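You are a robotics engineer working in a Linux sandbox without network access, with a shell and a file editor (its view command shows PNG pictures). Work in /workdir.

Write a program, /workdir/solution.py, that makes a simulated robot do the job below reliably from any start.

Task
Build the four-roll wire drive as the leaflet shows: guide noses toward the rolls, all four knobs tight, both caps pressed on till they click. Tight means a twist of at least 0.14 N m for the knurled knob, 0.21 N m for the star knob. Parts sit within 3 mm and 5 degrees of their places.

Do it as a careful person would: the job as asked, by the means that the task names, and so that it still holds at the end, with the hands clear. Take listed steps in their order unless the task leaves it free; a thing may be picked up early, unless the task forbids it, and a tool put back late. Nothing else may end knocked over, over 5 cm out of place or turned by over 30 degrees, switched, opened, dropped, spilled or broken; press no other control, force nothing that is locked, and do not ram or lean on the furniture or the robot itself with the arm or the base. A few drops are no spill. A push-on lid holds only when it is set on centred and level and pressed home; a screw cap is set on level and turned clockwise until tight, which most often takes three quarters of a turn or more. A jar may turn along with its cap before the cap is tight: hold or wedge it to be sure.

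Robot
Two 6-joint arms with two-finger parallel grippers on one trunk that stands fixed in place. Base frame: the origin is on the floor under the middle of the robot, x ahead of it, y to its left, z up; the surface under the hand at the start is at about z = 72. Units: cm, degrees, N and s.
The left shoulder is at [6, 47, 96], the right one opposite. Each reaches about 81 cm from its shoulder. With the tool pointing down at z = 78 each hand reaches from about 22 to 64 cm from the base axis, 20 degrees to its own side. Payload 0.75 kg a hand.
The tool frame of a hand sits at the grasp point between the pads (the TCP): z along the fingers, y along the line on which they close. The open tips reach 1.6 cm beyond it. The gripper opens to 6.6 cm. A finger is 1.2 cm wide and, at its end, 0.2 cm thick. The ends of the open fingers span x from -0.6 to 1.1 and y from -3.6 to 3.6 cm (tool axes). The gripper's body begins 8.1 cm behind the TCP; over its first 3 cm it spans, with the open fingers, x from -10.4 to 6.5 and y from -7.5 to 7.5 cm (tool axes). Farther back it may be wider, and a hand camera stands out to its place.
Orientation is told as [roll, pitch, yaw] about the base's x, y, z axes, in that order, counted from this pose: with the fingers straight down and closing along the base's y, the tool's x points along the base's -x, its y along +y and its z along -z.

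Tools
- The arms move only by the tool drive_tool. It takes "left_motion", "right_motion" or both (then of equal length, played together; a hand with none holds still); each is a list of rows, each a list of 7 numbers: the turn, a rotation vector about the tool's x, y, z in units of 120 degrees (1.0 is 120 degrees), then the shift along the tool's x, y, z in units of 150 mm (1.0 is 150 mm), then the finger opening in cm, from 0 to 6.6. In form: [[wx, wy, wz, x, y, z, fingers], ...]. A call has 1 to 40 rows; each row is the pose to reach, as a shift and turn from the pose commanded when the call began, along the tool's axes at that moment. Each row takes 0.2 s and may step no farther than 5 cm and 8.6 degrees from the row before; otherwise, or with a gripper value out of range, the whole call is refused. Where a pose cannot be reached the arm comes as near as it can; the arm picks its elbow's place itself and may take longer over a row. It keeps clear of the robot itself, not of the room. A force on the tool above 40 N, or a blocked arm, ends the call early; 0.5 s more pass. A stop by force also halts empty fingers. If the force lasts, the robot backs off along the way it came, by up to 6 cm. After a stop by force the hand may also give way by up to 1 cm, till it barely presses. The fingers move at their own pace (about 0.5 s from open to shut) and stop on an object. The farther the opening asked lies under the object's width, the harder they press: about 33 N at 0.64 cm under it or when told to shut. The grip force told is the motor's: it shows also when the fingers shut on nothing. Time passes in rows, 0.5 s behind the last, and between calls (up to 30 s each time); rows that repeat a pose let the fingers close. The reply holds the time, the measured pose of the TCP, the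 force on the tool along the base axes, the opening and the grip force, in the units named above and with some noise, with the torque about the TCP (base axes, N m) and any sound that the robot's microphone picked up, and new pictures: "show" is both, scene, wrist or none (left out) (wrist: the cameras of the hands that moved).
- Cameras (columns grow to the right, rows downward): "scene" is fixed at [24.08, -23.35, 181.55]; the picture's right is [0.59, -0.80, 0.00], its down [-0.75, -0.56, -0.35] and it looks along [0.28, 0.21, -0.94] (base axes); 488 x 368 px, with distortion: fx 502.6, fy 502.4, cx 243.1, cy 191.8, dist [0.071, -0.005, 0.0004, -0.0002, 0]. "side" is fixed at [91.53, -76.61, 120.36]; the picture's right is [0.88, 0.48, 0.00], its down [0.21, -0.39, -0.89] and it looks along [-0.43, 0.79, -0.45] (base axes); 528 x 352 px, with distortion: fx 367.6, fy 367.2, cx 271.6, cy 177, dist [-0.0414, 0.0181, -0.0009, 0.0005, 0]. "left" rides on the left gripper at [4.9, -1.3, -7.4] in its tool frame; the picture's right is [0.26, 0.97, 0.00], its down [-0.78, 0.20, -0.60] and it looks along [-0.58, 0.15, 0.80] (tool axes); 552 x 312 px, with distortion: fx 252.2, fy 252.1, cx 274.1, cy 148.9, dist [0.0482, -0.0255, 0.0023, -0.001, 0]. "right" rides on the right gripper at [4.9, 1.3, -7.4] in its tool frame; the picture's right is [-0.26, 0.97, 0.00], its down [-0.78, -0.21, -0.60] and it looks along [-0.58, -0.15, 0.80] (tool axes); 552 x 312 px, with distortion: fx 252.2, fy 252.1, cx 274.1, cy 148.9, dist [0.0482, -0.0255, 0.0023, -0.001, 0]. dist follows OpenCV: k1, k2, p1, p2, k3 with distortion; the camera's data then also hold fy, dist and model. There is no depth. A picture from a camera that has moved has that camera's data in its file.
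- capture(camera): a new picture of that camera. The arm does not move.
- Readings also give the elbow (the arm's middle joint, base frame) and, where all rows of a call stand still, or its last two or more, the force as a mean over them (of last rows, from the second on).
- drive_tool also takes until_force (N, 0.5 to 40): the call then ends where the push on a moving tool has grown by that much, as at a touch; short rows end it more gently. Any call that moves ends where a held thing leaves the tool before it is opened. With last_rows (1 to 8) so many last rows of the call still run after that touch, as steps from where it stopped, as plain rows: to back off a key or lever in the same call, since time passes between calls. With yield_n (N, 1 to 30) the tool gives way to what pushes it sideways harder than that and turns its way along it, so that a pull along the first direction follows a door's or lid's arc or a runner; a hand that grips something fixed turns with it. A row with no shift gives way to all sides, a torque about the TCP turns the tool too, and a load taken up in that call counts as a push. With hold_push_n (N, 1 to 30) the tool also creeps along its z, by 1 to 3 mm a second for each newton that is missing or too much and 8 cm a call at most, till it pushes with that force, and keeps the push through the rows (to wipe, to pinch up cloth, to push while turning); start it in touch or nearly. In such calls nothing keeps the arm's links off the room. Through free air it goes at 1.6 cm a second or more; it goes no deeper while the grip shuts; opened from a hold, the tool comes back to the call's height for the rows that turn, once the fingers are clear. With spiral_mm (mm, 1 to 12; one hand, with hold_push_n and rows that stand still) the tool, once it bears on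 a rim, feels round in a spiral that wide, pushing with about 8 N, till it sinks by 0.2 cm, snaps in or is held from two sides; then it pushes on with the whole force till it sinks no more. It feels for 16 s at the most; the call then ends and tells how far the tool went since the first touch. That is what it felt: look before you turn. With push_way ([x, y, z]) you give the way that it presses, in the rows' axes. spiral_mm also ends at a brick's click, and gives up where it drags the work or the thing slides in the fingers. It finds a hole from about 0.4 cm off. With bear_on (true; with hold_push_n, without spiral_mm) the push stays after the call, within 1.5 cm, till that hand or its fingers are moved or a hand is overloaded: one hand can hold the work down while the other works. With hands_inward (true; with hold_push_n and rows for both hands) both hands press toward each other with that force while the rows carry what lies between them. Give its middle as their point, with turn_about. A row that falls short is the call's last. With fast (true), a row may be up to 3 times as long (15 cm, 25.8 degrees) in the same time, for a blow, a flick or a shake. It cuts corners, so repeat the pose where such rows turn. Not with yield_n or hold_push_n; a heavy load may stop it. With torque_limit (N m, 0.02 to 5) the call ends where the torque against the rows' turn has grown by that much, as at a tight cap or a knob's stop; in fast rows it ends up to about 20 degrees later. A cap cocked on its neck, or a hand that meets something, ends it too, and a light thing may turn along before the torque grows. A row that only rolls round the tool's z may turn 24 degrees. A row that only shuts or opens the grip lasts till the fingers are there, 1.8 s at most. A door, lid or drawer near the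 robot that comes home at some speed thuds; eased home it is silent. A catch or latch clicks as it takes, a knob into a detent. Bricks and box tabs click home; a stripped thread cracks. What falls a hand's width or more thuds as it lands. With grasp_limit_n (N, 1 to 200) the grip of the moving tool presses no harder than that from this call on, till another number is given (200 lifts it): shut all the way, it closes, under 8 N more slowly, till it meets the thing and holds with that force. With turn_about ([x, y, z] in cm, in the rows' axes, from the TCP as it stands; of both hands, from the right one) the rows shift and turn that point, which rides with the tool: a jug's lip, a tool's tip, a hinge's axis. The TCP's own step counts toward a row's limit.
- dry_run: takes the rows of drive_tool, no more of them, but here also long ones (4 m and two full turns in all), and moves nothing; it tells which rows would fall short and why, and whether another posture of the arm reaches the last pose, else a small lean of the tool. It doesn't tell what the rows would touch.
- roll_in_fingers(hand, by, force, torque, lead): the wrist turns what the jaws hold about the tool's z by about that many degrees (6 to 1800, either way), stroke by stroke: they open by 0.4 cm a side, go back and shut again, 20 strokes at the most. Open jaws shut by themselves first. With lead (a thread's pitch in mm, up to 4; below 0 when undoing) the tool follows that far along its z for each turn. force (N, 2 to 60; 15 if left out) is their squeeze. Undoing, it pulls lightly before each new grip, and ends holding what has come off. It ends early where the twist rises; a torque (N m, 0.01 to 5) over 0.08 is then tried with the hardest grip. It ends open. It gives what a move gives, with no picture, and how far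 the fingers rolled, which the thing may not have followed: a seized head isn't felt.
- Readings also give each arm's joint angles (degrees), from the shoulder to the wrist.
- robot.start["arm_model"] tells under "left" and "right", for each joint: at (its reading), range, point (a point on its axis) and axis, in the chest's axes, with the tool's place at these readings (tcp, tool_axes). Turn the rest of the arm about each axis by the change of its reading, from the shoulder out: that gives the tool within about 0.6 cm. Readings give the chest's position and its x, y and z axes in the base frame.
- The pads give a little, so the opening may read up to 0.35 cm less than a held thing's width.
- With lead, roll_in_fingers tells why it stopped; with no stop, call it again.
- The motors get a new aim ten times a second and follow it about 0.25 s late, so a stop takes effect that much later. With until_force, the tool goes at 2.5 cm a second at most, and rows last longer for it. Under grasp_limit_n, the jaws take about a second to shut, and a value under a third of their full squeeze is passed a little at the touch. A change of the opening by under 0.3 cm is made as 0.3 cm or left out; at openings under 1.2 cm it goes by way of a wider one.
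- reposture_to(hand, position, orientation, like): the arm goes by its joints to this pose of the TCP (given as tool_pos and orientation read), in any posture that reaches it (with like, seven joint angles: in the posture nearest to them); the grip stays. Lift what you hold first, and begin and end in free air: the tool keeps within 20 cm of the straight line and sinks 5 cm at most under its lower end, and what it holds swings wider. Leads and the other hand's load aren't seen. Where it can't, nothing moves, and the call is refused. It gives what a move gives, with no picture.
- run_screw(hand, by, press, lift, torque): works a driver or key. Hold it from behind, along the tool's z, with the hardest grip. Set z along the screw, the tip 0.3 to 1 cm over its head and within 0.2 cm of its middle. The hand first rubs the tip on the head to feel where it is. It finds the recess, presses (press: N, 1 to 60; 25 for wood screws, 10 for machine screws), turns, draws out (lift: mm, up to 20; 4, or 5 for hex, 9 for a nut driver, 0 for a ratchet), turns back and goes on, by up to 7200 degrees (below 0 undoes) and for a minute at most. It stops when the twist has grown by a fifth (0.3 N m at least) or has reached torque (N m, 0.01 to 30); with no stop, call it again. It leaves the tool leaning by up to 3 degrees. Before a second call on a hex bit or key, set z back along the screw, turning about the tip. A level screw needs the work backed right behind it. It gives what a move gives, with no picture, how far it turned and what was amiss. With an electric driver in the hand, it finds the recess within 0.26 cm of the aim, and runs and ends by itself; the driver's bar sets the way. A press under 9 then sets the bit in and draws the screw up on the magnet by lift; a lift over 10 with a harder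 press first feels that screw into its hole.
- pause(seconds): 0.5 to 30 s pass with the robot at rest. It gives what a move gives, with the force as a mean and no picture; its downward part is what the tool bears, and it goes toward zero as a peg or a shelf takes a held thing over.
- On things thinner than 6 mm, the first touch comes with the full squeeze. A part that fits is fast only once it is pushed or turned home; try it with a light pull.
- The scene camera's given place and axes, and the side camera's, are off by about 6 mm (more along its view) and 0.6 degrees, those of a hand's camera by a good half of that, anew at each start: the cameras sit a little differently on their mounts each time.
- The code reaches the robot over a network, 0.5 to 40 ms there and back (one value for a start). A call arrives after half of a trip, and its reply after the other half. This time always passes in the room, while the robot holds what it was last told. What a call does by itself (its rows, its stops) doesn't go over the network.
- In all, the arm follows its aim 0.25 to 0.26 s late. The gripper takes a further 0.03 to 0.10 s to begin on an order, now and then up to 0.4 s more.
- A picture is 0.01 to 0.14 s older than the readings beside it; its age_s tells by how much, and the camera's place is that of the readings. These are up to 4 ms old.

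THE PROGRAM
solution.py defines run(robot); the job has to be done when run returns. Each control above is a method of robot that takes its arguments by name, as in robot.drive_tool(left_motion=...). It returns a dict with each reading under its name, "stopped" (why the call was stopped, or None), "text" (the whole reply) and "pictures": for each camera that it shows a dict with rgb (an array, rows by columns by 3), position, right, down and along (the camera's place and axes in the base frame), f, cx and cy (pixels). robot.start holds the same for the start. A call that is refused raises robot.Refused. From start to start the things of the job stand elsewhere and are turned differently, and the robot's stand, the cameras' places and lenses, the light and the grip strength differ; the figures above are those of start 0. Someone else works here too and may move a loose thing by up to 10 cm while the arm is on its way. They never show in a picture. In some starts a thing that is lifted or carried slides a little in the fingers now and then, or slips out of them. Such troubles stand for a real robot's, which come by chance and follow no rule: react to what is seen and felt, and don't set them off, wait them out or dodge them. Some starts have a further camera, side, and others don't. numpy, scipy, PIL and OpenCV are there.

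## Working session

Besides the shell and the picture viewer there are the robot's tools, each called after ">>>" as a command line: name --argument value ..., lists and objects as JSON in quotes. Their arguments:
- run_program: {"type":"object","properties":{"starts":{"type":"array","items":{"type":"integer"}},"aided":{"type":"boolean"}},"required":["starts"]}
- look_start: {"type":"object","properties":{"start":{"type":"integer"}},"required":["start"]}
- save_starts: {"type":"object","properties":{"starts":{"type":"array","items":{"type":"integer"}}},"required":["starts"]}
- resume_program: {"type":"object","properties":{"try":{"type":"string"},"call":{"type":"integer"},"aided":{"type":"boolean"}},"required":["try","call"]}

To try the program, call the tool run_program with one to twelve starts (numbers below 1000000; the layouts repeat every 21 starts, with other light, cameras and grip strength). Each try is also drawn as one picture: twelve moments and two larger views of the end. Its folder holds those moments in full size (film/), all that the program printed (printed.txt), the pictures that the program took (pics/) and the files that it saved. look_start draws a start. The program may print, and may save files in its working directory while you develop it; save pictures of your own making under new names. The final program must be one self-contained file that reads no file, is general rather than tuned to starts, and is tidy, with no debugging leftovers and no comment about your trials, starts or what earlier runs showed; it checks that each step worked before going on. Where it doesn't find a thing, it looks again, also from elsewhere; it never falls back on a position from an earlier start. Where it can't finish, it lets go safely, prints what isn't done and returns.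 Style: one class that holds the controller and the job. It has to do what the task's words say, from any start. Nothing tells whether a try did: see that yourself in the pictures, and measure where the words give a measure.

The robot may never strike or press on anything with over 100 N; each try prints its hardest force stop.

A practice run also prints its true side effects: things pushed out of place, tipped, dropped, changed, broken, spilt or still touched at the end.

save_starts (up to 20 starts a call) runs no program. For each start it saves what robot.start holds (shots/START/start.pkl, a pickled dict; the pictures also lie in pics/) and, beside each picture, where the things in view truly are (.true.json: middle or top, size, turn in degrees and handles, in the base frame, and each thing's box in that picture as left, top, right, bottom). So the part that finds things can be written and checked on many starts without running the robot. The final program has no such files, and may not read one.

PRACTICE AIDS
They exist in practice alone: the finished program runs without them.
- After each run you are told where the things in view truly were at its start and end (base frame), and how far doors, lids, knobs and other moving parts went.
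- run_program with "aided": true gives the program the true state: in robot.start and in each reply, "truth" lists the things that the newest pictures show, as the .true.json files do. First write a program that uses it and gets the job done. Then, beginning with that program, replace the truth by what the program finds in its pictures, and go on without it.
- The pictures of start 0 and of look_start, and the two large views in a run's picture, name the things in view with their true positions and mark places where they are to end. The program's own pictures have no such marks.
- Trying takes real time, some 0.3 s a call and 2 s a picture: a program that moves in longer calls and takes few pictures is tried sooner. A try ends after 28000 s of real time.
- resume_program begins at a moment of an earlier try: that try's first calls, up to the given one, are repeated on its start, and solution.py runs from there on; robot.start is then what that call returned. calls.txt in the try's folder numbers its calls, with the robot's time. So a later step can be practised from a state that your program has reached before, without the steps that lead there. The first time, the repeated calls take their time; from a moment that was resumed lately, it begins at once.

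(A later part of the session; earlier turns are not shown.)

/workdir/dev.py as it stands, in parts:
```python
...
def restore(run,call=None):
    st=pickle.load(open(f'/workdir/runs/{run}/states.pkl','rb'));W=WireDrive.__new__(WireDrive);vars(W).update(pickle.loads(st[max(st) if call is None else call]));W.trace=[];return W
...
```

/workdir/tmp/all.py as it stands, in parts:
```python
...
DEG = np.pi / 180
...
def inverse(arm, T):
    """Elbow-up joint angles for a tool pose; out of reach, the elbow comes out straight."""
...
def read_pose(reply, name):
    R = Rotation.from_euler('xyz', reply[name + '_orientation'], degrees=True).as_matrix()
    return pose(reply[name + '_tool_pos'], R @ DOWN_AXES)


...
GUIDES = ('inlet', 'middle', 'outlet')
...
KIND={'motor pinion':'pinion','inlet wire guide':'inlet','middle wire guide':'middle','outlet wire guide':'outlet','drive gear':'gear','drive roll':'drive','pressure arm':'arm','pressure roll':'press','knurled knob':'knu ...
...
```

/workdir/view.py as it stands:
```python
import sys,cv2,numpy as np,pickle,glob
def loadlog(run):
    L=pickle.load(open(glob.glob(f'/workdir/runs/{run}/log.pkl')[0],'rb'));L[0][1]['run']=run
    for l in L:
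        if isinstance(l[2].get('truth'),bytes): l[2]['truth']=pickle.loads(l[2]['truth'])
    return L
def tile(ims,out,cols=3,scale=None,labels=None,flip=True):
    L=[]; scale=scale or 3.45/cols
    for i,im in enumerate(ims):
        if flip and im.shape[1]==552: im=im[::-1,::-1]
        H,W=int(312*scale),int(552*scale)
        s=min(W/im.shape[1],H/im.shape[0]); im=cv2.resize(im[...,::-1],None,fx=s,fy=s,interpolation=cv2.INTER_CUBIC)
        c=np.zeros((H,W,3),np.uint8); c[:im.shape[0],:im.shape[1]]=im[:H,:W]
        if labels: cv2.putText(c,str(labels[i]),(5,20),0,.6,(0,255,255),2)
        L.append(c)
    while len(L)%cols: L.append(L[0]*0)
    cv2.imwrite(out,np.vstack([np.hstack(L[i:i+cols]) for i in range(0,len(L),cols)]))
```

```bash
cd /workdir && for s in 40 41 42 43 44 45 46 47 48 50 51; do echo "== $s"; grep -E "DROP|stray|rescue merit|SETBACK|FAILED|STOPPED" runs/029_start$s/say.txt | grep -v "dropped" | sed 's/  */ /g' | cut -c1-150 | awk '{k=$3 $4 $5 $6} k!=p||$3=="DROP"{print} {p=k}' | head -24; done
```

```text
== 40
[34 121s] DROP inlet False
[45 157s] stray inlet 0.85 [54.08 -2.14 78.96] [ 0.01 -0.31 -0.95] [([54.0, -1.3, 78.8], 162)]
[45 157s] rescue merit 0.03
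[143 457s] DROP middle False
[154 494s] stray middle 0.88 [ 58.04 -11.11 78.51] [-0.24 0.97 0.02] [([57.9, -10.9, 78.6], 90)]
[154 494s] rescue merit 0.05
[172 562s] SETBACK middle it is not where it was seen
[239 770s] DROP outlet True
[250 810s] stray outlet 0.79 [ 51.61 -12.02 78.02] [-0.97 0.25 0.02] [([51.7, -11.2, 78.1], 90)]
[250 810s] rescue merit 0.03
[307 992s] DROP pinion False
[318 1027s] stray pinion 0.70 [48.64 -1.52 77.94] [-0.01 0.00 1.00] [([48.5, -1.3, 78.0], 180)]
[318 1027s] rescue merit 0.05
[363 1147s] DROP gear True
[374 1183s] stray gear 0.80 [52.14 -1.05 77.92] [-0.01 -0.02 1.00] [([52.0, -0.9, 78.0], 0)]
[374 1183s] rescue merit 0.05
[408 1284s] STOPPED stopped in row 2 (right hand): it sank and bears again, or is held from two sides; the commanded pose is now the measured one []
[438 1367s] DROP gear True
[449 1406s] stray gear 0.89 [54.14 -9.93 79.29] [-0.02 0.70 0.72] [([54.0, -9.8, 79.4], 136)]
[449 1406s] rescue merit 0.04
[500 1532s] DROP drive False
[511 1568s] stray drive 0.83 [49.56 1.48 78.58] [-0.22 0.22 0.95] []
[511 1568s] rescue merit 0.05
== 41
[155 414s] DROP gear False
[170 458s] STOPPED stopped in row 25 (left hand): the held thing left the tool; the commanded pose is now the measured one []
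[170 464s] SETBACK gear it slipped out of the fingers
[230 610s] DROP gear False
[272 753s] stray gear 0.40 [54.42 7.53 72.46] [-0.05 -0.74 0.67] []
[275 771s] stray gear 0.14 [ 46.78 -39.70 72.50] [ 0.96 -0.15 0.25] []
[278 785s] stray gear 0.12 [ 41.13 -40.10 75.53] [ 0.87 -0.28 0.42] []
[278 785s] SETBACK gear it is nowhere to be seen
[289 822s] stray gear 0.47 [55.76 3.45 77.76] [ 0.96 -0.02 0.29] []
[329 998s] stray gear 0.40 [58.30 7.48 74.23] [-0.00 -0.89 0.46] []
[332 1016s] stray gear 0.13 [ 40.12 -40.48 75.19] [ 0.87 -0.49 0.05] []
[332 1016s] SETBACK gear it is nowhere to be seen
[334 1022s] FAILED gear
== 42
[120 319s] STOPPED stopped in row 10 (right hand): the held thing left the tool; the commanded pose is now the measured one []
[120 321s] SETBACK pinion it slipped out of the fingers
[135 370s] STOPPED stopped in row 9 (right hand): the held thing left the tool; the commanded pose is now the measured one []
[135 372s] SETBACK pinion it slipped out of the fingers
[224 590s] STOPPED stopped in row 2 (right hand): it sank and bears again, or is held from two sides; the commanded pose is now the measured one []
[285 743s] DROP knurl False
[325 880s] stray knurl 0.38 [51.57 24.67 74.95] [ 0.03 -1.00 -0.02] []
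[377 1042s] SETBACK knurl it is nowhere to be seen
[414 1177s] FAILED knurl
== 43
[160 450s] STOPPED stopped in row 2 (left hand): it sank and bears again, or is held from two sides; the commanded pose is now the measured one []
[277 711s] DROP knurl False
[288 747s] stray knurl 0.82 [53.79 0.11 80.29] [0.15 0.14 0.98] [([53.3, 0.8, 80.4], 13)]
[288 747s] rescue merit 0.05
[334 883s] DROP knurl False
[345 920s] stray knurl 0.79 [52.55 -5.39 79.08] [ 0.23 -0.06 0.97] [([52.0, -0.9, 81.1], 0), ([52.2, -4.8, 79.2], 14)]
[345 920s] rescue merit -0.30
[350 936s] SETBACK knurl the fingers did not get down beside it
[361 974s] stray knurl 0.79 [52.54 -5.40 79.08] [ 0.22 -0.05 0.97] [([52.0, -0.9, 81.1], 0), ([52.2, -4.8, 79.2], 14)]
[361 974s] rescue merit -0.27
[365 990s] SETBACK knurl the fingers did not get down beside it
[376 1027s] stray knurl 0.78 [52.56 -5.38 79.07] [ 0.21 -0.06 0.98] [([52.0, -0.9, 81.1], 0), ([52.2, -4.8, 79.2], 14)]
[376 1027s] rescue merit -0.28
[379 1040s] SETBACK knurl the fingers did not get down beside it
[390 1077s] stray knurl 0.74 [52.60 -5.40 79.06] [ 0.29 -0.06 0.95] [([52.0, -0.9, 81.1], 0), ([52.2, -4.8, 79.1], 18)]
[390 1077s] rescue merit -0.69
[395 1096s] SETBACK knurl the fingers did not get down beside it
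[407 1138s] stray knurl 0.73 [52.60 -5.38 79.05] [ 0.29 -0.06 0.95] [([52.0, -0.9, 81.1], 0), ([52.2, -4.8, 79.1], 18)]
[407 1138s] rescue merit -0.57
[412 1157s] SETBACK knurl the fingers did not get down beside it
[423 1194s] stray knurl 0.77 [52.62 -5.37 79.06] [ 0.27 -0.10 0.96] [([51.9, -0.9, 81.1], 0), ([52.2, -4.8, 79.1], 18)]
[423 1194s] rescue merit -0.53
[427 1210s] SETBACK knurl the fingers did not get down beside it
[438 1247s] stray knurl 0.74 [52.60 -5.38 79.06] [ 0.28 -0.07 0.96] [([52.0, -0.9, 81.1], 0), ([52.2, -4.8, 79.1], 18)]
== 44
[151 409s] SETBACK gear it is not where it was seen
[280 746s] STOPPED stopped in row 2 (right hand): the force on the tool changed by as much as was asked; the commanded pose now lies on the row's line
[340 924s] DROP arm False
[347 943s] stray arm 0.91 [ 62.47 -14.86 77.89] [ 0.01 -0.01 1.00] [([62.4, -14.3, 79.0], 0)]
[347 943s] rescue merit 0.05
[371 1013s] STOPPED stopped in row 7 (right hand): the held thing left the tool; the commanded pose is now the measured one []
[371 1015s] SETBACK arm it slipped out of the fingers
[414 1129s] STOPPED stopped in row 7 (right hand): the held thing left the tool; the commanded pose is now the measured one []
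[414 1130s] SETBACK arm it slipped out of the fingers
[427 1174s] DROP arm False
[438 1211s] stray arm 0.76 [58.41 -9.98 78.52] [-0.55 -0.84 -0.01] [([57.8, -10.3, 78.6], 90)]
[438 1211s] rescue merit -0.66
[442 1230s] SETBACK arm the fingers did not get down beside it
[453 1268s] stray arm 0.75 [58.41 -9.97 78.52] [-0.55 -0.84 -0.01] [([57.8, -10.3, 78.6], 90)]
[453 1268s] rescue merit -0.66
[458 1289s] SETBACK arm the fingers did not get down beside it
[469 1328s] stray arm 0.76 [58.41 -9.98 78.53] [-0.55 -0.84 -0.01] [([57.8, -10.3, 78.6], 90)]
[469 1328s] rescue merit -0.66
[474 1348s] SETBACK arm the fingers did not get down beside it
[485 1387s] stray arm 0.77 [58.41 -9.98 78.51] [-0.55 -0.84 -0.01] [([57.8, -10.3, 78.6], 90)]
[485 1387s] rescue merit -0.66
[488 1404s] SETBACK arm the fingers did not get down beside it
[499 1443s] stray arm 0.77 [58.41 -9.98 78.52] [-0.55 -0.84 -0.01] [([57.8, -10.3, 78.6], 90)]
[499 1443s] rescue merit -0.66
== 45
[112 316s] DROP pinion True
[123 354s] stray pinion 0.75 [53.90 7.81 78.86] [-0.45 0.41 0.80] [([53.4, 7.5, 78.9], 144)]
[123 354s] rescue merit 0.05
[166 469s] DROP gear True
[177 506s] stray gear 0.51 [55.68 5.93 77.64] [0.29 0.43 0.86] []
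[185 543s] stray gear 0.88 [59.81 6.17 77.94] [ 0.01 -0.00 1.00] []
[185 543s] rescue merit 0.05
[233 672s] DROP gear False
[244 710s] stray gear 0.81 [59.11 4.58 78.52] [ 0.28 -0.00 0.96] []
[244 710s] rescue merit 0.04
[295 857s] DROP drive False
[331 950s] DROP drive True
[342 986s] stray drive 0.76 [52.93 2.30 80.49] [0.64 0.09 0.76] []
[342 986s] rescue merit 0.02
[391 1123s] DROP knurl False
[429 1236s] STOPPED None ["left hand out of reach, approached as far as the arm can: row 8 (row 8: the arm would meet the robot's body; short by 0.7 c
[430 1243s] SETBACK knurl the hand was stopped on its way
[446 1298s] DROP knurl True
[457 1335s] stray knurl 0.87 [47.17 -2.33 78.13] [-0.01 -0.01 1.00] [([46.6, -2.6, 78.2], 0)]
[457 1335s] rescue merit 0.05
== 46
[124 357s] SETBACK pinion it is not seen between the fingers
[240 672s] STOPPED stopped in row 6 (left hand): the held thing left the tool; the commanded pose is now the measured one []
[240 674s] SETBACK drive it slipped out of the fingers
[486 1279s] DROP press False
[497 1316s] stray press 0.85 [56.07 -7.97 79.04] [-0.00 -0.00 1.00] [([56.0, -8.0, 79.1], 0)]
[497 1316s] rescue merit 0.05
[549 1465s] DROP cap False
[560 1503s] stray cap 0.81 [ 58.78 -10.39 78.10] [0.00 0.01 1.00] [([58.7, -10.5, 78.2], 0)]
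[560 1503s] rescue merit 0.00
[611 1654s] DROP cap False
[622 1691s] stray cap 0.45 [55.18 -8.16 79.84] [-0.92 0.15 0.38] [([54.1, -8.1, 80.4], 0)]
[656 1824s] STOPPED None ["left hand out of reach, approached as far as the arm can: row 21 (row 21: the arm would meet the robot's body; short by 1.2
[657 1832s] SETBACK cap the hand was stopped on its way
[668 1874s] stray cap 0.49 [55.22 -8.19 79.89] [-0.93 0.19 0.31] [([54.1, -8.1, 80.4], 0)]
[702 2006s] STOPPED None ["left hand out of reach, approached as far as the arm can: row 21 (row 21: the arm would meet the robot's body; short by 1.4
[703 2014s] SETBACK cap the hand was stopped on its way
[714 2056s] stray cap 0.53 [55.18 -8.17 79.87] [-0.92 0.16 0.36] [([54.1, -8.1, 80.4], 0)]
[748 2189s] STOPPED None ["left hand out of reach, approached as far as the arm can: row 21 (row 21: the arm would meet the robot's body; short by 1.6
[749 2197s] SETBACK cap the hand was stopped on its way
[760 2238s] stray cap 0.81 [54.17 -8.01 80.32] [0.01 0.03 1.00] [([54.1, -8.1, 80.4], 0)]
[760 2238s] rescue merit 0.04
== 47
[426 1069s] STOPPED stopped in row 6 (right hand): the held thing left the tool; the commanded pose is now the measured one []
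[427 1072s] DROP press True
[469 1198s] DROP press False
[506 1325s] stray press 0.08 [ 44.54 -33.76 74.28] [ 0.02 1.00 -0.04] []
[506 1325s] SETBACK press it is nowhere to be seen
[543 1456s] stray press 0.07 [ 45.39 -28.47 74.59] [ 0.65 -0.75 -0.13] []
[543 1456s] SETBACK press it is nowhere to be seen
[545 1462s] FAILED press
== 48
[327 815s] SETBACK arm it did not go onto its place
[332 832s] STOPPED None ["right hand out of reach, approached as far as the arm can: row 6 (row 6: the arm would meet the robot's body; short by 0.8 c
[334 843s] SETBACK arm it is not where it was seen
[470 1195s] DROP press False
[477 1214s] stray press 0.77 [ 61.25 -13.19 77.97] [-0.01 -0.01 1.00] [([59.9, -13.5, 78.1], 180)]
[477 1214s] rescue merit 0.05
[482 1225s] STOPPED stopped in row 31 (right hand): the held thing left the tool; the commanded pose is now the measured one []
[482 1232s] SETBACK press it slipped out of the fingers
[523 1358s] DROP press False
[564 1465s] DROP cap True
[575 1506s] stray cap 0.81 [60.11 -3.93 78.31] [-0.21 0.98 0.04] []
[575 1506s] rescue merit 0.00
[578 1522s] SETBACK cap the fingers did not get down beside it
[589 1564s] stray cap 0.80 [60.14 -3.92 78.29] [-0.21 0.98 0.04] []
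[589 1564s] rescue merit -0.02
[592 1580s] SETBACK cap the fingers did not get down beside it
[603 1622s] stray cap 0.83 [60.18 -4.06 78.28] [ 0.22 -0.97 -0.06] []
[603 1622s] rescue merit -0.04
[664 1800s] DROP cap False
[675 1839s] stray cap 0.77 [55.49 -6.66 80.33] [-0.00 0.01 1.00] []
[675 1839s] rescue merit 0.05
== 50
[164 450s] STOPPED stopped in row 1 (right hand): the force on the tool changed by as much as was asked; the commanded pose now lies on the row's line
[318 818s] DROP arm True
[329 857s] stray arm 0.74 [59.78 -1.59 78.51] [ 0.01 -1.00 -0.02] [([59.6, -3.0, 78.6], 90)]
[329 857s] rescue merit -0.20
[336 878s] STOPPED stopped in row 16 (right hand): the held thing left the tool; the commanded pose is now the measured one []
[336 882s] SETBACK arm it slipped out of the fingers
[395 1064s] DROP arm True
[406 1098s] stray arm 0.83 [59.63 -7.66 78.68] [-0.09 -0.09 0.99] [([59.4, -8.2, 79.8], 7)]
[406 1098s] rescue merit 0.05
[457 1222s] DROP star True
[468 1261s] stray star 0.79 [63.81 -4.45 77.95] [-0.01 0.00 -1.00] [([63.6, -4.9, 78.5], 180)]
[468 1261s] rescue merit 0.47
[534 1504s] STOPPED stopped in row 2 (right hand): the force on the tool changed by as much as was asked; the commanded pose now lies on the row's lin
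[540 1525s] SETBACK star it did not go onto its place
[582 1653s] DROP star False
[679 1983s] DROP press False
[690 2021s] stray press 0.88 [57.46 -3.85 78.04] [ 0.00 -0.00 1.00] [([57.3, -4.3, 78.1], 0)]
[690 2021s] rescue merit 0.00
[737 2162s] DROP press False
[748 2197s] stray press 0.86 [ 48.28 -14.32 78.07] [-0.01 0.01 1.00] [([48.1, -14.7, 78.1], 180)]
[748 2197s] rescue merit 0.05
== 51
[377 924s] DROP star False
[384 946s] stray star 0.68 [69.33 -8.41 72.85] [ 0.75 -0.04 0.66] []
[384 946s] rescue merit -2.52
[384 946s] SETBACK star it has fallen where no hand can get at it
[391 998s] stray star 0.58 [69.86 -8.50 74.95] [-0.72 0.55 0.42] []
[450 1248s] SETBACK star it is not where it was seen
[640 1987s] SETBACK star no hand can get at it
[648 2000s] FAILED star
```

```bash
cd /workdir && cat > t96.py <<'E'
import glob,os,dev
from dev import *
dev.say=lambda *a:None
n=0;far=[]
for d in sorted(glob.glob('runs/02[1-9]_*')+glob.glob('runs/0[3-9][0-9]_*')):
    run=os.path.basename(d)
    if not os.path.exists(d+'/log.pkl'): continue
    L=loadlog(run)
    if not L[0][2].get('truth'): continue
    n+=1;known=[];seen=set();out=[]
    for i,(nm,k,o,s) in enumerate(L):
        if not o.get('truth'): continue
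        for t in o['truth']:
            c=np.array(t['centre']);kd=KIND[t['name']]
            if c[2]>74 or c[2]<72: continue
            if not any(a==kd and np.linalg.norm(b-c)<1.5 for a,b in known):
                same=[b for a,b in known if a==kd];held=any(e[3] and any(h and h[0]==kd for h in e[3]['held']) for e in L[max(0,i-45):i+1])
                if same and not held and t['tilt']==0:
                    b=min(same,key=lambda b:np.linalg.norm(b-c))
                    if np.linalg.norm(b-c)<10.5 and len(same)>=(1 if kd in GUIDES+('pinion','star','cap') else 2):
                        r=lambda p:min(np.hypot(p[0]-6,p[1]-47),np.hypot(p[0]-6,p[1]+47))
                        out.append('%s@%d %s->%s r %.0f->%.0f'%(kd,i,b[:2].round().astype(int),c[:2].round().astype(int),r(b),r(c)))
                elif i<40: far.append((min(np.hypot(c[0]-6,c[1]-47),np.hypot(c[0]-6,c[1]+47)),kd))
                known.append((kd,c))
    if out: print(run,out)
print(n,[('%.1f'%a,b) for a,b in sorted(far)[-25:]])
E
python t96.py; cat > t97.py <<'E'
import dev
from dev import *
for run,i in (('029_start45',429),('029_start46',656),('029_start48',332)):
    L=loadlog(run)
    for j in range(i-2,i+3):
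        o=L[j][2];n=[k[:-7] for k in L[j][1] if 'motion' in k][0];W=restore(run);a=getattr(W,n);T=read_pose(o,n)
        print(run,j,L[j][3]['note'],n,T[:3,3],T[:3,2],'wrist',T[:3,3]-20*T[:3,2],inverse(a,T)/DEG,'reach' in o['text'],np.round(o[n+'_elbow']))
E
python t97.py | sed 's/  */ /g'
```

```text
025_start1 ['knurl@56 [63 21]->[58 19] r 62->59']
027_start1 ['knurl@428 [47 32]->[45 33] r 44->42', 'knurl@429 [45 33]->[41 35] r 42->37']
027_start13 ['arm@409 [ 58 -20]->[ 63 -24] r 59->62', 'arm@410 [ 63 -24]->[ 66 -26] r 62->64']
027_start4 ['arm@423 [ 55 -23]->[ 60 -19] r 55->61']
027_start5 ['knurl@157 [60 19]->[58 24] r 60->57']
028_start11 ['pinion@124 [42 12]->[36 10] r 50->48', 'gear@140 [62 14]->[57 18] r 65->59']
028_start15 ['drive@265 [42 26]->[41 24] r 41->42', 'drive@266 [35 14]->[38 18] r 44->43']
028_start22 ['knurl@249 [63 21]->[60 26] r 62->58', 'knurl@250 [60 26]->[58 30] r 58->55']
028_start7 ['cap@509 [ 58 -28]->[ 58 -30] r 55->55']
028_start8 ['knurl@248 [55 16]->[54  9] r 58->61']
029_start41 ['gear@155 [44  9]->[42 15] r 53->48', 'star@239 [ 69 -30]->[ 75 -35] r 65->70']
029_start44 ['gear@35 [55 12]->[51 15] r 60->55']
029_start46 ['pinion@124 [38  8]->[38  2] r 51->55']
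029_start49 ['gear@145 [63 14]->[70 11] r 65->74']
79 [('66.3', 'middle'), ('66.3', 'middle'), ('66.8', 'middle'), ('66.8', 'middle'), ('66.8', 'middle'), ('66.8', 'middle'), ('66.8', 'middle'), ('66.9', 'outlet'), ('66.9', 'outlet'), ('67.7', 'outlet'), ('67.7', 'outlet'), ('67.7', 'outlet'), ('67.7', 'outlet'), ('67.8', 'outlet'), ('68.2', 'star'), ('68.2', 'star'), ('69.0', 'outlet'), ('69.0', 'outlet'), ('69.0', 'outlet'), ('69.0', 'outlet'), ('69.0', 'outlet'), ('69.7', 'outlet'), ('69.7', 'outlet'), ('70.7', 'star'), ('70.7', 'star')]
029_start45 427 pick knurl left [47.76 43.39 74.48] [ 0.51 0.41 -0.76] wrist [37.61 35.24 89.66] [-20.37 -44.01 110.94 90.99 33.97 35.85] False [ 27.00 39.00 117.00]
029_start45 428 relay knurl left [30.71 -8.82 84.87] [ 0.73 -0.17 -0.66] wrist [16.08 -5.38 98.07] [-79.06 -30.12 56.41 56.40 55.38 -96.93] False [ 11.00 21.00 111.00]
029_start45 429 relay knurl left [30.73 -9.19 76.72] [ 0.74 -0.18 -0.65] wrist [15.94 -5.54 89.68] [ -79.25 -20.22 54.52 62.78 51.16 -106.90] True [ 11.00 19.00 107.00]
029_start45 430 relay knurl left [30.62 -8.93 76.62] [ 0.74 -0.18 -0.65] wrist [15.87 -5.42 89.66] [ -79.30 -20.45 55.05 62.46 51.32 -106.50] True [ 11.00 19.00 107.00]
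029_start45 431 recover knurl left [31.31 6.21 84.43] [-0.57 -0.14 -0.81] wrist [ 42.71 8.96 100.63] [-46.02 -33.54 57.70 -30.44 86.50 94.02] False [ 24.00 29.00 113.00]
029_start46 654 rescue cap left [ 33.90 -11.65 78.99] [-0.16 -0.48 -0.86] wrist [37.17 -1.98 96.19] [-57.54 -16.63 33.25 -28.50 56.43 62.90] False [ 22.00 22.00 105.00]
029_start46 655 rescue cap left [ 28.56 -12.80 80.40] [ 0.10 -0.31 -0.95] wrist [26.47 -6.69 99.33] [-69.14 -21.30 36.38 -0.76 56.11 -0.66] False [ 16.00 20.00 107.00]
029_start46 656 rescue cap left [ 23.57 -15.29 80.77] [ 0.43 -0.26 -0.86] wrist [ 14.94 -10.17 98.07] [-81.12 -18.99 34.26 27.29 57.56 -64.35] True [ 11.00 18.00 106.00]
029_start46 657 rescue cap left [ 23.40 -14.95 80.85] [ 0.42 -0.23 -0.88] wrist [ 15.02 -10.32 98.41] [-81.06 -18.74 33.10 25.92 59.85 -62.56] True [ 10.00 18.00 106.00]
029_start46 658 recover cap left [ 23.40 -14.95 80.83] [ 0.42 -0.23 -0.88] wrist [ 14.99 -10.31 98.37] [-81.08 -18.77 33.23 26.05 59.72 -62.69] False [ 10.00 18.00 106.00]
029_start48 330 recover arm left [26.04 38.32 96.16] [-0.04 0.04 -1.00] wrist [ 26.88 37.44 116.12] [-24.60 -99.98 119.54 1.35 73.69 -15.57] False [ 1.00 49.00 126.00]
029_start48 331 recover arm right [30.27 -7.21 86.36] [ 0.71 -0.55 -0.43] wrist [16.03 3.85 95.01] [ 78.81 -29.72 62.37 -54.14 96.16 128.84] False [ 11.00 -21.00 111.00]
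029_start48 332 recover arm right [30.34 -7.11 80.19] [ 0.72 -0.55 -0.43] wrist [16.02 3.89 88.79] [ 78.83 -21.94 60.42 -54.09 92.65 133.97] True [ 12.00 -19.00 107.00]
029_start48 333 recover arm right [30.12 -6.66 81.06] [ 0.72 -0.54 -0.43] wrist [15.66 4.17 89.65] [ 79.27 -22.73 60.07 -54.31 93.18 132.45] True [ 11.00 -19.00 108.00]
029_start48 334 pick arm right [28.18 -7.45 82.63] [-0.05 -0.02 -1.00] wrist [ 29.26 -6.98 102.60] [ 59.84 -47.11 79.02 2.29 60.81 88.73] False [ 16.00 -29.00 118.00]
```

```bash
cd /workdir && awk -F'[][ ]' '$2>=292 && $2<=345' runs/029_start48/say.txt | sed 's/  */ /g' | cut -c1-190 | grep -v hover; echo; awk -F'[][ ]' '$2>=154 && $2<=185' runs/029_start40/say.txt | sed 's/  */ /g' | cut -c1-190 | grep -v hover; echo; awk -F'[][ ]' '$2>=505 && $2<=541' runs/029_start50/say.txt | sed 's/  */ /g' | cut -c1-170 | grep -v hover
```

```text
[293 718s] release 5.09 [ 0.02 -0.01 0.01]
[294 719s] DONE knurl
[298 736s] first 0.88 64 0.57 [ 0.05 0.11 -0.04 0.00 0.00 3.78]
[298 736s] plan knurl left 0.91 0.91
[299 740s] second 0.88 128 [ 0.02 -0.06 -0.13 0.00 0.00 -0.29]
[301 743s] down miss [ 0.01 -0.06 0.09]
[302 744s] width 2.44 25.0 [0.20 0.02 0.13]
[302 744s] seat merit 0.99
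[304 757s] plate right 0.84 124 [ 0.08 0.11 0.20 0.29 -0.14 0.09]
[305 757s] plate left 0.88 56 [-0.09 -0.04 -0.01 -0.10 0.08 -0.00]
[305 757s] hold 0.74 105 [ 0.02 0.03 0.13 -0.64 -0.18 0.01] [1.09 0.10 1.69]
[309 763s] h 0 [ 0.05 -0.00 0.89 -0.15 -0.01 -0.12] 0.05 [-0.7, -1.6, 1.2] -0.8
[310 764s] h 0 [ 0.01 -0.04 0.74 -0.26 0.06 0.01] 0.04 [-3.6, 4.0, 5.8] 3.8
[313 772s] thread -16 20 rise 0.01
[313 772s] seated 0 [ -0.14 -0.26 0.82 -1.05 -0.05 -15.67] [('knurled', [52.0, -8.1, 81.1], -56.0, 0)]
[315 774s] release 5.029999999999999 [-0.02 0.04 -0.04]
[316 776s] DONE knurl
[320 794s] first 0.84 75 0.82 [ 0.02 -0.17 0.05 0.00 0.00 -0.40]
[320 794s] plan arm right 0.52 0.52
[321 800s] second 0.81 170 [ 0.03 -0.03 0.06 0.00 0.00 0.45]
[323 803s] down miss [-0.02 0.04 0.02]
[324 804s] width 0.9 25.3 [0.10 0.19 0.10]
[324 804s] seat merit 0.49
[326 815s] plate left 0.91 89 [ 0.16 0.05 0.14 -0.07 -0.18 0.28]
[327 815s] plate right 0.58 36 [-0.20 -0.07 0.10 0.10 -0.13 -0.06]
[327 815s] hold 0.49 170 [ 0.03 0.01 -0.04 -10.55 1.46 1.04] [ 1.96 -0.03 2.28]
[327 815s] wide 0.79 173 [ -0.00 -0.01 0.01 -10.97 2.76 3.33]
[327 815s] seat merit -1.40
[327 815s] SETBACK arm it did not go onto its place
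[330 823s] seat merit 0.96
[332 832s] STOPPED None ["right hand out of reach, approached as far as the arm can: row 6 (row 6: the arm would meet the robot's body; short by 0.8 cm and 0.0 degrees)"]
[333 834s] STOPPED None ["right hand out of reach, approached as far as the arm can: row 17 (row 17: the arm would meet the robot's body; short by 0.4 cm and 0.0 degrees)"]
[334 843s] first 0.3 89 0.14 [ 5.79 -0.57 1.48 -154.84 -11.99 160.68]
[334 843s] SETBACK arm it is not where it was seen
[334 843s] seat merit 0.30
[336 848s] h -0.24 [ 0.26 -0.23 -0.03 -0.38 -0.44 -0.09] [-5.0, -6.7, 11.3]
[338 850s] release 7.26 [ 0.00 -0.01 -0.01]
[342 862s] survey right [26.49 -7.79 90.20] 18 [1.24]
[343 865s] examine arm [0.00 0.00 1.00] lead 0.22 share 0.44 like 0.46 [([29.4, -9.9, 73.5], 0)]
[344 874s] examine arm [0.00 0.00 1.00] lead 0.54 share 0.52 like 0.44 [([29.4, -9.9, 73.5], 0)]
[345 882s] first 0.96 75 0.86 [-0.11 -0.12 0.04 0.00 0.00 0.21]
[345 882s] plan arm right 0.52 0.52

[154 494s] plate right 0.81 119 [ 0.04 -0.04 0.04 0.02 -0.09 -0.05]
[154 494s] stray middle 0.88 [ 58.04 -11.11 78.51] [-0.24 0.97 0.02] [([57.9, -10.9, 78.6], 90)]
[154 494s] rescue merit 0.05
[157 507s] down miss [-0.02 0.09 0.05]
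[158 508s] width 2.51 21.9 [-0.03 0.09 0.03]
[158 508s] seat merit 0.99
[161 520s] h 0.70 [ 0.00 0.73 -0.11 0.01 0.22 -0.10] [0.9, -0.1, 0.5]
[162 521s] h 0.23 [-0.03 0.29 -0.10 0.01 0.22 -0.11] [0.6, -0.1, 1.1]
[163 522s] h -0.21 [-0.05 -0.06 -0.12 0.11 0.19 -0.11] [0.2, -1.5, 4.2]
[164 523s] h -0.56 [-0.08 -0.06 -0.18 0.22 0.27 -0.21] [-0.8, -5.4, 11.1]
[166 525s] release 5.159999999999999 [-0.06 -0.07 0.00]
[170 543s] examine middle [-0.59 -0.81 0.00] lead 0.49 share 0.96 like 0.59 [([30.3, -1.1, 73.1], 90)]
[171 551s] examine middle [-0.59 -0.81 0.00] lead 0.25 share 0.07 like 0.00 []
[172 562s] first 0.18 54 0.0 [-3.10 0.05 -0.83 0.00 27.53 0.00]
[172 562s] SETBACK middle it is not where it was seen
[177 577s] survey right [26.68 1.00 90.32] 18 [1.22]
[179 588s] examine middle [-0.21 -0.98 0.00] lead 0.49 share 0.95 like 0.64 [([30.2, 7.4, 73.1], 90)]
[180 596s] examine middle [-0.41 -0.91 0.00] lead 0.93 share 0.96 like 0.66 [([30.2, 7.4, 73.1], 90)]
[181 606s] first 0.93 40 0.72 [ 0.02 -0.07 -0.05 0.00 0.56 0.00]
[181 606s] plan middle left relay tip 0.89 0.87
[182 609s] second 0.86 88 [ 0.02 -0.12 0.06 0.00 -0.19 -0.00]

[505 1400s] width 3.15 33.2 [-0.14 -0.16 -0.22]
[505 1400s] seat merit 1.00
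[508 1410s] h 0.73 [-0.07 -0.06 0.70 -0.29 0.22 -0.00] [-2.5, -2.4, 1.3]
[509 1411s] h 0.20 [-0.09 -0.05 0.21 -0.09 0.21 -0.02] [-1.4, -1.9, 1.0]
[510 1412s] h -0.29 [-0.09 -0.11 -0.08 -0.39 0.20 -0.03] [-4.1, -3.5, 5.6]
[511 1414s] h -0.57 [-0.18 -0.03 -0.27 -0.29 0.28 0.01] [-4.2, -3.8, 10.0]
[512 1415s] h -0.76 [-0.18 -0.02 -0.30 -0.39 0.20 0.07] [-3.2, -3.7, 17.7]
[514 1417s] release 5.709999999999999 [-0.00 -0.00 0.01]
[516 1422s] examine star [0.00 0.00 1.00] lead 0.45 share 0.95 like 0.60 [([30.2, -20.2, 73.0], 0)]
[517 1431s] examine star [0.00 0.00 1.00] lead 0.84 share 0.92 like 0.63 [([30.2, -20.2, 73.0], 0)]
[518 1440s] first 0.9 107 0.5 [ 0.06 0.19 0.13 0.00 0.00 18.39]
[518 1440s] plan star right 0.20 0.20
[519 1446s] second 0.91 215 [ 0.12 0.04 -0.11 0.00 0.00 0.40]
[521 1449s] down miss [-0.09 0.13 -0.12]
[522 1451s] width 3.1 33.4 [ 0.03 0.23 -0.06]
[522 1451s] seat merit -0.20
[524 1462s] plate left 0.81 40 [-0.04 -0.00 -0.03 0.03 0.24 0.10]
[525 1462s] plate right 0.93 13 [-0.07 0.04 0.03 0.05 0.01 0.01]
[525 1462s] hold 0.74 181 [-0.01 -0.06 0.08 -0.36 -0.57 -1.00] [ 1.36 -0.13 1.97]
[529 1468s] h 0 [-0.00 0.00 1.05 0.09 -0.21 0.03] 0.00 [-5.1, -3.6, 1.8] 0.1
[530 1470s] h 0 [ 0.16 -0.06 1.01 0.13 -0.66 0.08] 0.17 [-10.6, -8.0, 5.2] 3.5
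[531 1478s] h 1 [ 0.16 0.46 1.11 -0.45 -0.77 0.96] 0.49 [1.1, 0.7, 1.3] -0.4
[532 1487s] h 2 [ 0.18 0.26 1.08 -2.86 -0.89 1.70] 0.31 [-2.1, -1.0, 5.2] 3.5
[534 1504s] STOPPED stopped in row 2 (right hand): the force on the tool changed by as much as was asked; the commanded pose now lies on the row's line, as far along as t
[534 1505s] h 3 [ 0.45 0.33 1.12 -2.35 -1.67 -0.05] 0.56 [3.9, 1.6, -0.8] -2.5
[536 1522s] STOPPED stopped in row 2 (right hand): the force on the tool changed by as much as was asked; the commanded pose now lies on the row's line, as far along as t
[536 1523s] h 4 [ 1.05 0.46 0.91 -2.17 -4.03 -0.61] 1.15 [3.1, 2.6, 1.9] 0.2
[539 1525s] plate left 0.84 29 [-0.01 -0.01 -0.04 0.04 0.28 0.04]
[540 1525s] plate right 0.89 16 [-0.09 0.03 -0.00 0.12 0.11 0.01]
[540 1525s] hold 0.4 187 [-0.00 0.19 0.15 -2.41 2.06 -2.01] [ 1.18 -0.05 1.96]
[540 1525s] wide 0.78 152 [-0.28 -0.01 0.09 -4.10 10.38 2.50]
[540 1525s] seat merit -0.90
[540 1525s] SETBACK star it did not go onto its place
```

```bash
cd /workdir && wc -l src/*.py && cat mk.py full.py && cat src/f_plan.py
```

```text
   143 src/a_geom.py
   202 src/b_vis.py
   318 src/c_shape.py
   222 src/d_spot.py
   362 src/e_core.py
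   185 src/f_plan.py
   645 src/g_job.py
    48 src/x_dev.py
  2125 total
import sys,glob,pickle,base64,zlib
# mk.py experiment.py [run call]
s=''.join(open(f).read() for f in sorted(glob.glob('src/[a-x]_*.py')))+'\n'+open(sys.argv[1]).read()
if len(sys.argv)>2:
    st=pickle.load(open(f'runs/{sys.argv[2]}/states.pkl','rb'));s+='\nSTATE=%r\n'%base64.b64encode(zlib.compress(st[int(sys.argv[3])])).decode()+'CALL0=%s\n'%sys.argv[-1]
open('solution.py','w').write(s);compile(s,'solution.py','exec')

    # ------------------------------------------------------------ choosing grasps

    def obstacles(self, subject=None):
        things = [(self.plate, PLATE_BLOCKS)] + [(p.T, KINDS[p.kind].blocks) for p in self.parts if p is not subject]
        if self.leaflet is not None:
            things.append((self.leaflet, [LEAFLET_BLOCK]))
        return [(inv(T), blocks) for T, blocks in things]

    @staticmethod
    def clearance(arm, tools, opening, obstacles):
        """Room around the hand at each tool pose. What lies right under the fingertips counts less."""
        points, margins = hand_points(opening, arm.side)
        X = np.array([apply(T, points) for T in tools]) + .4 * UP
        room = X[..., 2] - TABLE
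        for frame, blocks in obstacles:
            Y = apply(frame, X)
            for block in blocks:
                near = distance(Y[:, 0], block) < 16
                room[near] = np.minimum(room[near], distance(Y[near], block))
        return (room - margins).min(1)

    def rate(self, arm, tools, opening, obstacles, lift=5.):
        """Merit of tool poses: 1 with ample room and reach, below 0 where there is none."""
        joints = [joints_for(arm, T) for T in tools]
        reach = np.array([min(reach_margin(q), reach_margin(joints_for(arm, lifted(T, lift))))
                          for q, T in zip(joints, tools)])
        merit = np.minimum((reach - 2) / 5, 1)
        good = np.flatnonzero(merit > -.5)
        if len(good):
            room = self.clearance(arm, [tools[i] for i in good], opening, obstacles)
            merit[good] = np.minimum(merit[good], (room + .1) / .55)
        return merit - .04 * np.abs(np.array(joints)[:, 3])

    def stances(self, arm, name, T, tilt, spare, obstacles, skews=(0,)):
        """For each way to hold a part that stands at T: the best merit, the tool pose and the grip's width."""
        period, best = round(KINDS[name].period / DEG) or 10, {}
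        T = T if KINDS[name].period else flat(*T[:3, 3])
        for skew in skews:
            frame = T @ flat(0, 0, 0, skew * DEG)
            holds = [(heading % period, *grasp(name, heading * DEG, tilt))
                     for heading in range(0, 360, 90 if name in GUIDES else 10)
                     if abs(wrap(heading * DEG + yaw_of(frame) - self.bearing(arm, T[:3, 3]))) < 105 * DEG]
            for width in {hold[2] for hold in holds}:
                ways, tools = zip(*[(way, frame @ hold) for way, hold, its_width in holds if its_width == width])
                merits = self.rate(arm, tools, width + spare + .04 * abs(skew), obstacles)
                for way, tool, merit in zip(ways, tools, merits - .2 * (width != KINDS[name].width) - .015 * abs(skew)):
                    if merit > best.get(way, (-9,))[0]:
                        best[way] = merit, tool, width, skew
        return best

    def plan_move(self, part, goal, arms=None):
        """The best arm and grasp for one pick and place. On the way to the table a guide may be taken askew.
        On the way to the plate a pressure arm is gripped lengthwise, or it would pivot at a touch."""
        if not upright(part.T):
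            return self.plan_tip(part, arms)
        obstacles, best, name = self.obstacles(part), SimpleNamespace(merit=-9), part.kind
        skews = (0, -12, 12, -24, 24) if name in GUIDES and goal[2, 3] < TABLE + 1 else (0,)
        pivots = name == 'arm' and goal[2, 3] > TABLE + 1
        for arm in arms or self.arms:
            for tilt in np.arange(0, 55, 6) * DEG:
                puts = self.stances(arm, name, goal, tilt, .5, obstacles)
                if max([put[0] for put in puts.values()], default=-9) + .1 <= max(best.merit, -.5):
                    continue
                picks = self.stances(arm, name, part.T, tilt, .8, obstacles, skews)
                for way in picks.keys() & puts.keys():
                    merits = picks[way][0], puts[way][0]
                    merit = min(merits) + .1 * max(merits) - .25 * abs(tilt - 12 * DEG)
                    merit -= pivots * 1.5 * max(abs(np.cos(way * DEG)) - .3, 0)
                    if merit > best.merit:
                        _, tool, width, skew = picks[way]
                        best = SimpleNamespace(merit=merit, part=part, arm=arm, goal=goal, pick=tool, width=width,
                                               skew=skew * DEG)
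        return best

    def free_spots(self, part):
        """Places on the table between the robot and the plate with room for a part and the fingers."""
        spots = np.array([(x, y, TABLE) for x in np.arange(31, 46, 2.) for y in np.arange(-20, 21, 2.)])
        room = np.min([distance(apply(frame, spots + .1 * UP), block)
                       for frame, blocks in self.obstacles(part) for block in blocks], 0)
        return spots[room > (9 if part.kind == 'arm' else 5)]

    def leaning_merits(self, arm, spots, tilts, obstacles):
        """Frames at free places, turned several ways, and the merit of the hand at each tilt in each of them."""
        frames = [flat(*spot, self.bearing(arm, spot) + turn * DEG)
                  for spot in spots[::len(spots) // 20 + 1] for turn in range(-90, 91, 30)]
        merits = []
        for R in (hand_axes(0, tilt) for tilt in tilts):
            tools = np.array(frames) @ pose(.85 * UP - R @ PAD, R)
            wrists = tools[:, :2, 3] - arm.links[-1] * tools[:, :2, 2]
            merits.append(np.minimum(self.rate(arm, tools, 4, obstacles), np.hypot(*wrists.T) - TRUNK_ROOM))
        return frames, np.array(merits)

    def plan_tip(self, part, arms=None):
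        """The best arm, grasp and free place to tip a fallen part toward upright, by picking it with the hand leaning
        one way and setting it down with the hand leaning the other. At worst it is only moved to where that can be."""
        name, obstacles, best = part.kind, self.obstacles(part), SimpleNamespace(merit=-9)
        tilts = np.arange(-40, 55, 5) * DEG
        for arm in arms or self.arms:
            frames, puts = self.leaning_merits(arm, self.free_spots(part), tilts, obstacles)
            for lean, tool, width in ((tilt, *hold) for tilt in tilts for hold in tipping_grasps(name, part.T, tilt)):
                pick = self.rate(arm, [tool], width + .8, obstacles)[0] - .1 * abs(lean - 15 * DEG)
                held = inv(tool) @ part.T
                for tilt, put in zip(tilts, puts) if pick > best.merit else ():
                    T = pose(R=hand_axes(0, tilt) @ held[:3, :3])
                    rest = at_rest(name, T)
                    short, gain = np.arccos(min(unspun(name, T)[2, :3] @ rest[2, :3], 1)), rest[2, 2] - part.T[2, 2]
                    onward = 1 if upright(rest) else puts[1 if rest[0, 2] > 0 else -3]
                    merits = np.minimum(put, pick) - 1.2 * short
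                    merits = (merits - .1 * (1 - np.clip(onward, -1, 1)) if gain > .3 else
                              np.minimum(merits, .05 * np.minimum(merits, onward)))
                    if merits.max() > best.merit and short < 20 * DEG and gain > -.1:
                        best = SimpleNamespace(merit=merits.max(), part=part, arm=arm, pick=tool, width=width, skew=0.,
                                               goal=grounded(name, frames[merits.argmax()] @ T))
        return best

    def plan_relay(self, part, goal):
        """First leg of a move in two legs, by way of a free place on the table."""
        home, spots, options = part.T, self.free_spots(part), []
        turns = range(-180, 180, 30) if KINDS[part.kind].period > 2 else (0, 20, 40) if KINDS[part.kind].period else (0,)
        for y in (0, -8, 8):
            spot = spots[np.linalg.norm(spots[:, :2] - (38, y), axis=1).argmin()]
            for turn in turns:
                part.T = flat(*spot, turn * DEG)
                options.append((self.plan_move(part, goal).merit, part.T))
        part.T, best = home, SimpleNamespace(merit=-9)
        for onward, T in sorted(options, key=lambda option: -option[0]):
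            if onward > best.merit + .05:
                plan = self.plan_move(part, T)
                plan.merit = min(plan.merit, onward)
                best = max(best, plan, key=lambda p: p.merit)
        return best

    def plan_leg(self, name, goal):
        """The next pick and place that brings a part of this kind to the goal, or nearer to it."""
        loose = self.loose(name)
        plan = max((self.plan_move(part, goal) for part in loose), key=lambda p: p.merit)
        for part in loose:
            if plan.merit < .3 and upright(part.T):
                relay = self.plan_relay(part, goal)
                plan = relay if relay.merit > plan.merit + .15 else plan
        if plan.merit < -.3:
            plan = self.plan_clearing(loose[0])
        if plan.merit < -.3:
            raise RuntimeError('no hand can get at it')
        return plan

    def plan_clearing(self, part):
        """The move that takes the nearest neighbour of a hemmed-in part to a free place."""
        def room(other):
            return cdist(hull_of(other.kind, other.T), hull_of(part.kind, part.T)).min()

        other = min((p for p in self.parts if p is not part and not p.placed), key=room, default=None)
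        if other is None or room(other) > 6:
            return SimpleNamespace(merit=-9)
        spots = self.free_spots(other)
        spots = spots[np.linalg.norm(spots - part.T[:3, 3], axis=1) > 11]
        plans = [self.plan_move(other, flat(*spot, yaw_of(other.T))) for spot in spots[::len(spots) // 5 + 1]]
        return max(plans, key=lambda plan: plan.merit, default=SimpleNamespace(merit=-9))

    def best_seat(self, arm, goals, least=-.45):
        """Among the goals and their like by symmetry, the one that the hand best reaches with its part."""
        period = KINDS[arm.part.kind].period or 10 * DEG
        seats = [goal @ flat(0, 0, 0, turn) for goal in goals for turn in np.arange(0, 2 * np.pi - .01, period)]
        merits = self.rate(arm, [seat @ inv(arm.held) for seat in seats], arm.width + .5, self.obstacles(arm.part))
        say('seat merit %.2f' % merits.max())
        return seats[merits.argmax()] if merits.max() > least else None

    def plan_strokes(self, part):
        """Arm, tilt and the headings between which the hand can turn a knob on its seat the farthest."""
        obstacles, axis, best = self.obstacles(part), pose(part.T[:3, 3]), SimpleNamespace(worth=-9)
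        for arm in self.arms:
            headings = self.bearing(arm, axis[:3, 3]) + np.arange(-90, 91, 4) * DEG
            for tilt in np.r_[0:42:6, 42:55:3] * DEG:
                tools = [axis @ grasp(part.kind, heading, tilt)[0] for heading in headings]
                merits = self.rate(arm, tools, KINDS[part.kind].width + 1, obstacles, 1.)
                for least in (.1, -.1, -.3):
                    for first, last in np.flatnonzero(np.diff(np.r_[0, merits > least, 0])).reshape(-1, 2):
                        middle, half = (headings[first] + headings[last - 1]) / 2, min((last - 1 - first) * 2, 55) * DEG
                        worth = half - .15 * tilt + 5 * least
                        if half > 7 * DEG and worth > best.worth:
                            best = SimpleNamespace(worth=worth, arm=arm, tilt=tilt, middle=middle, half=half)
        if best.worth == -9:
            raise RuntimeError('no hand has room to turn it')
        return best
```

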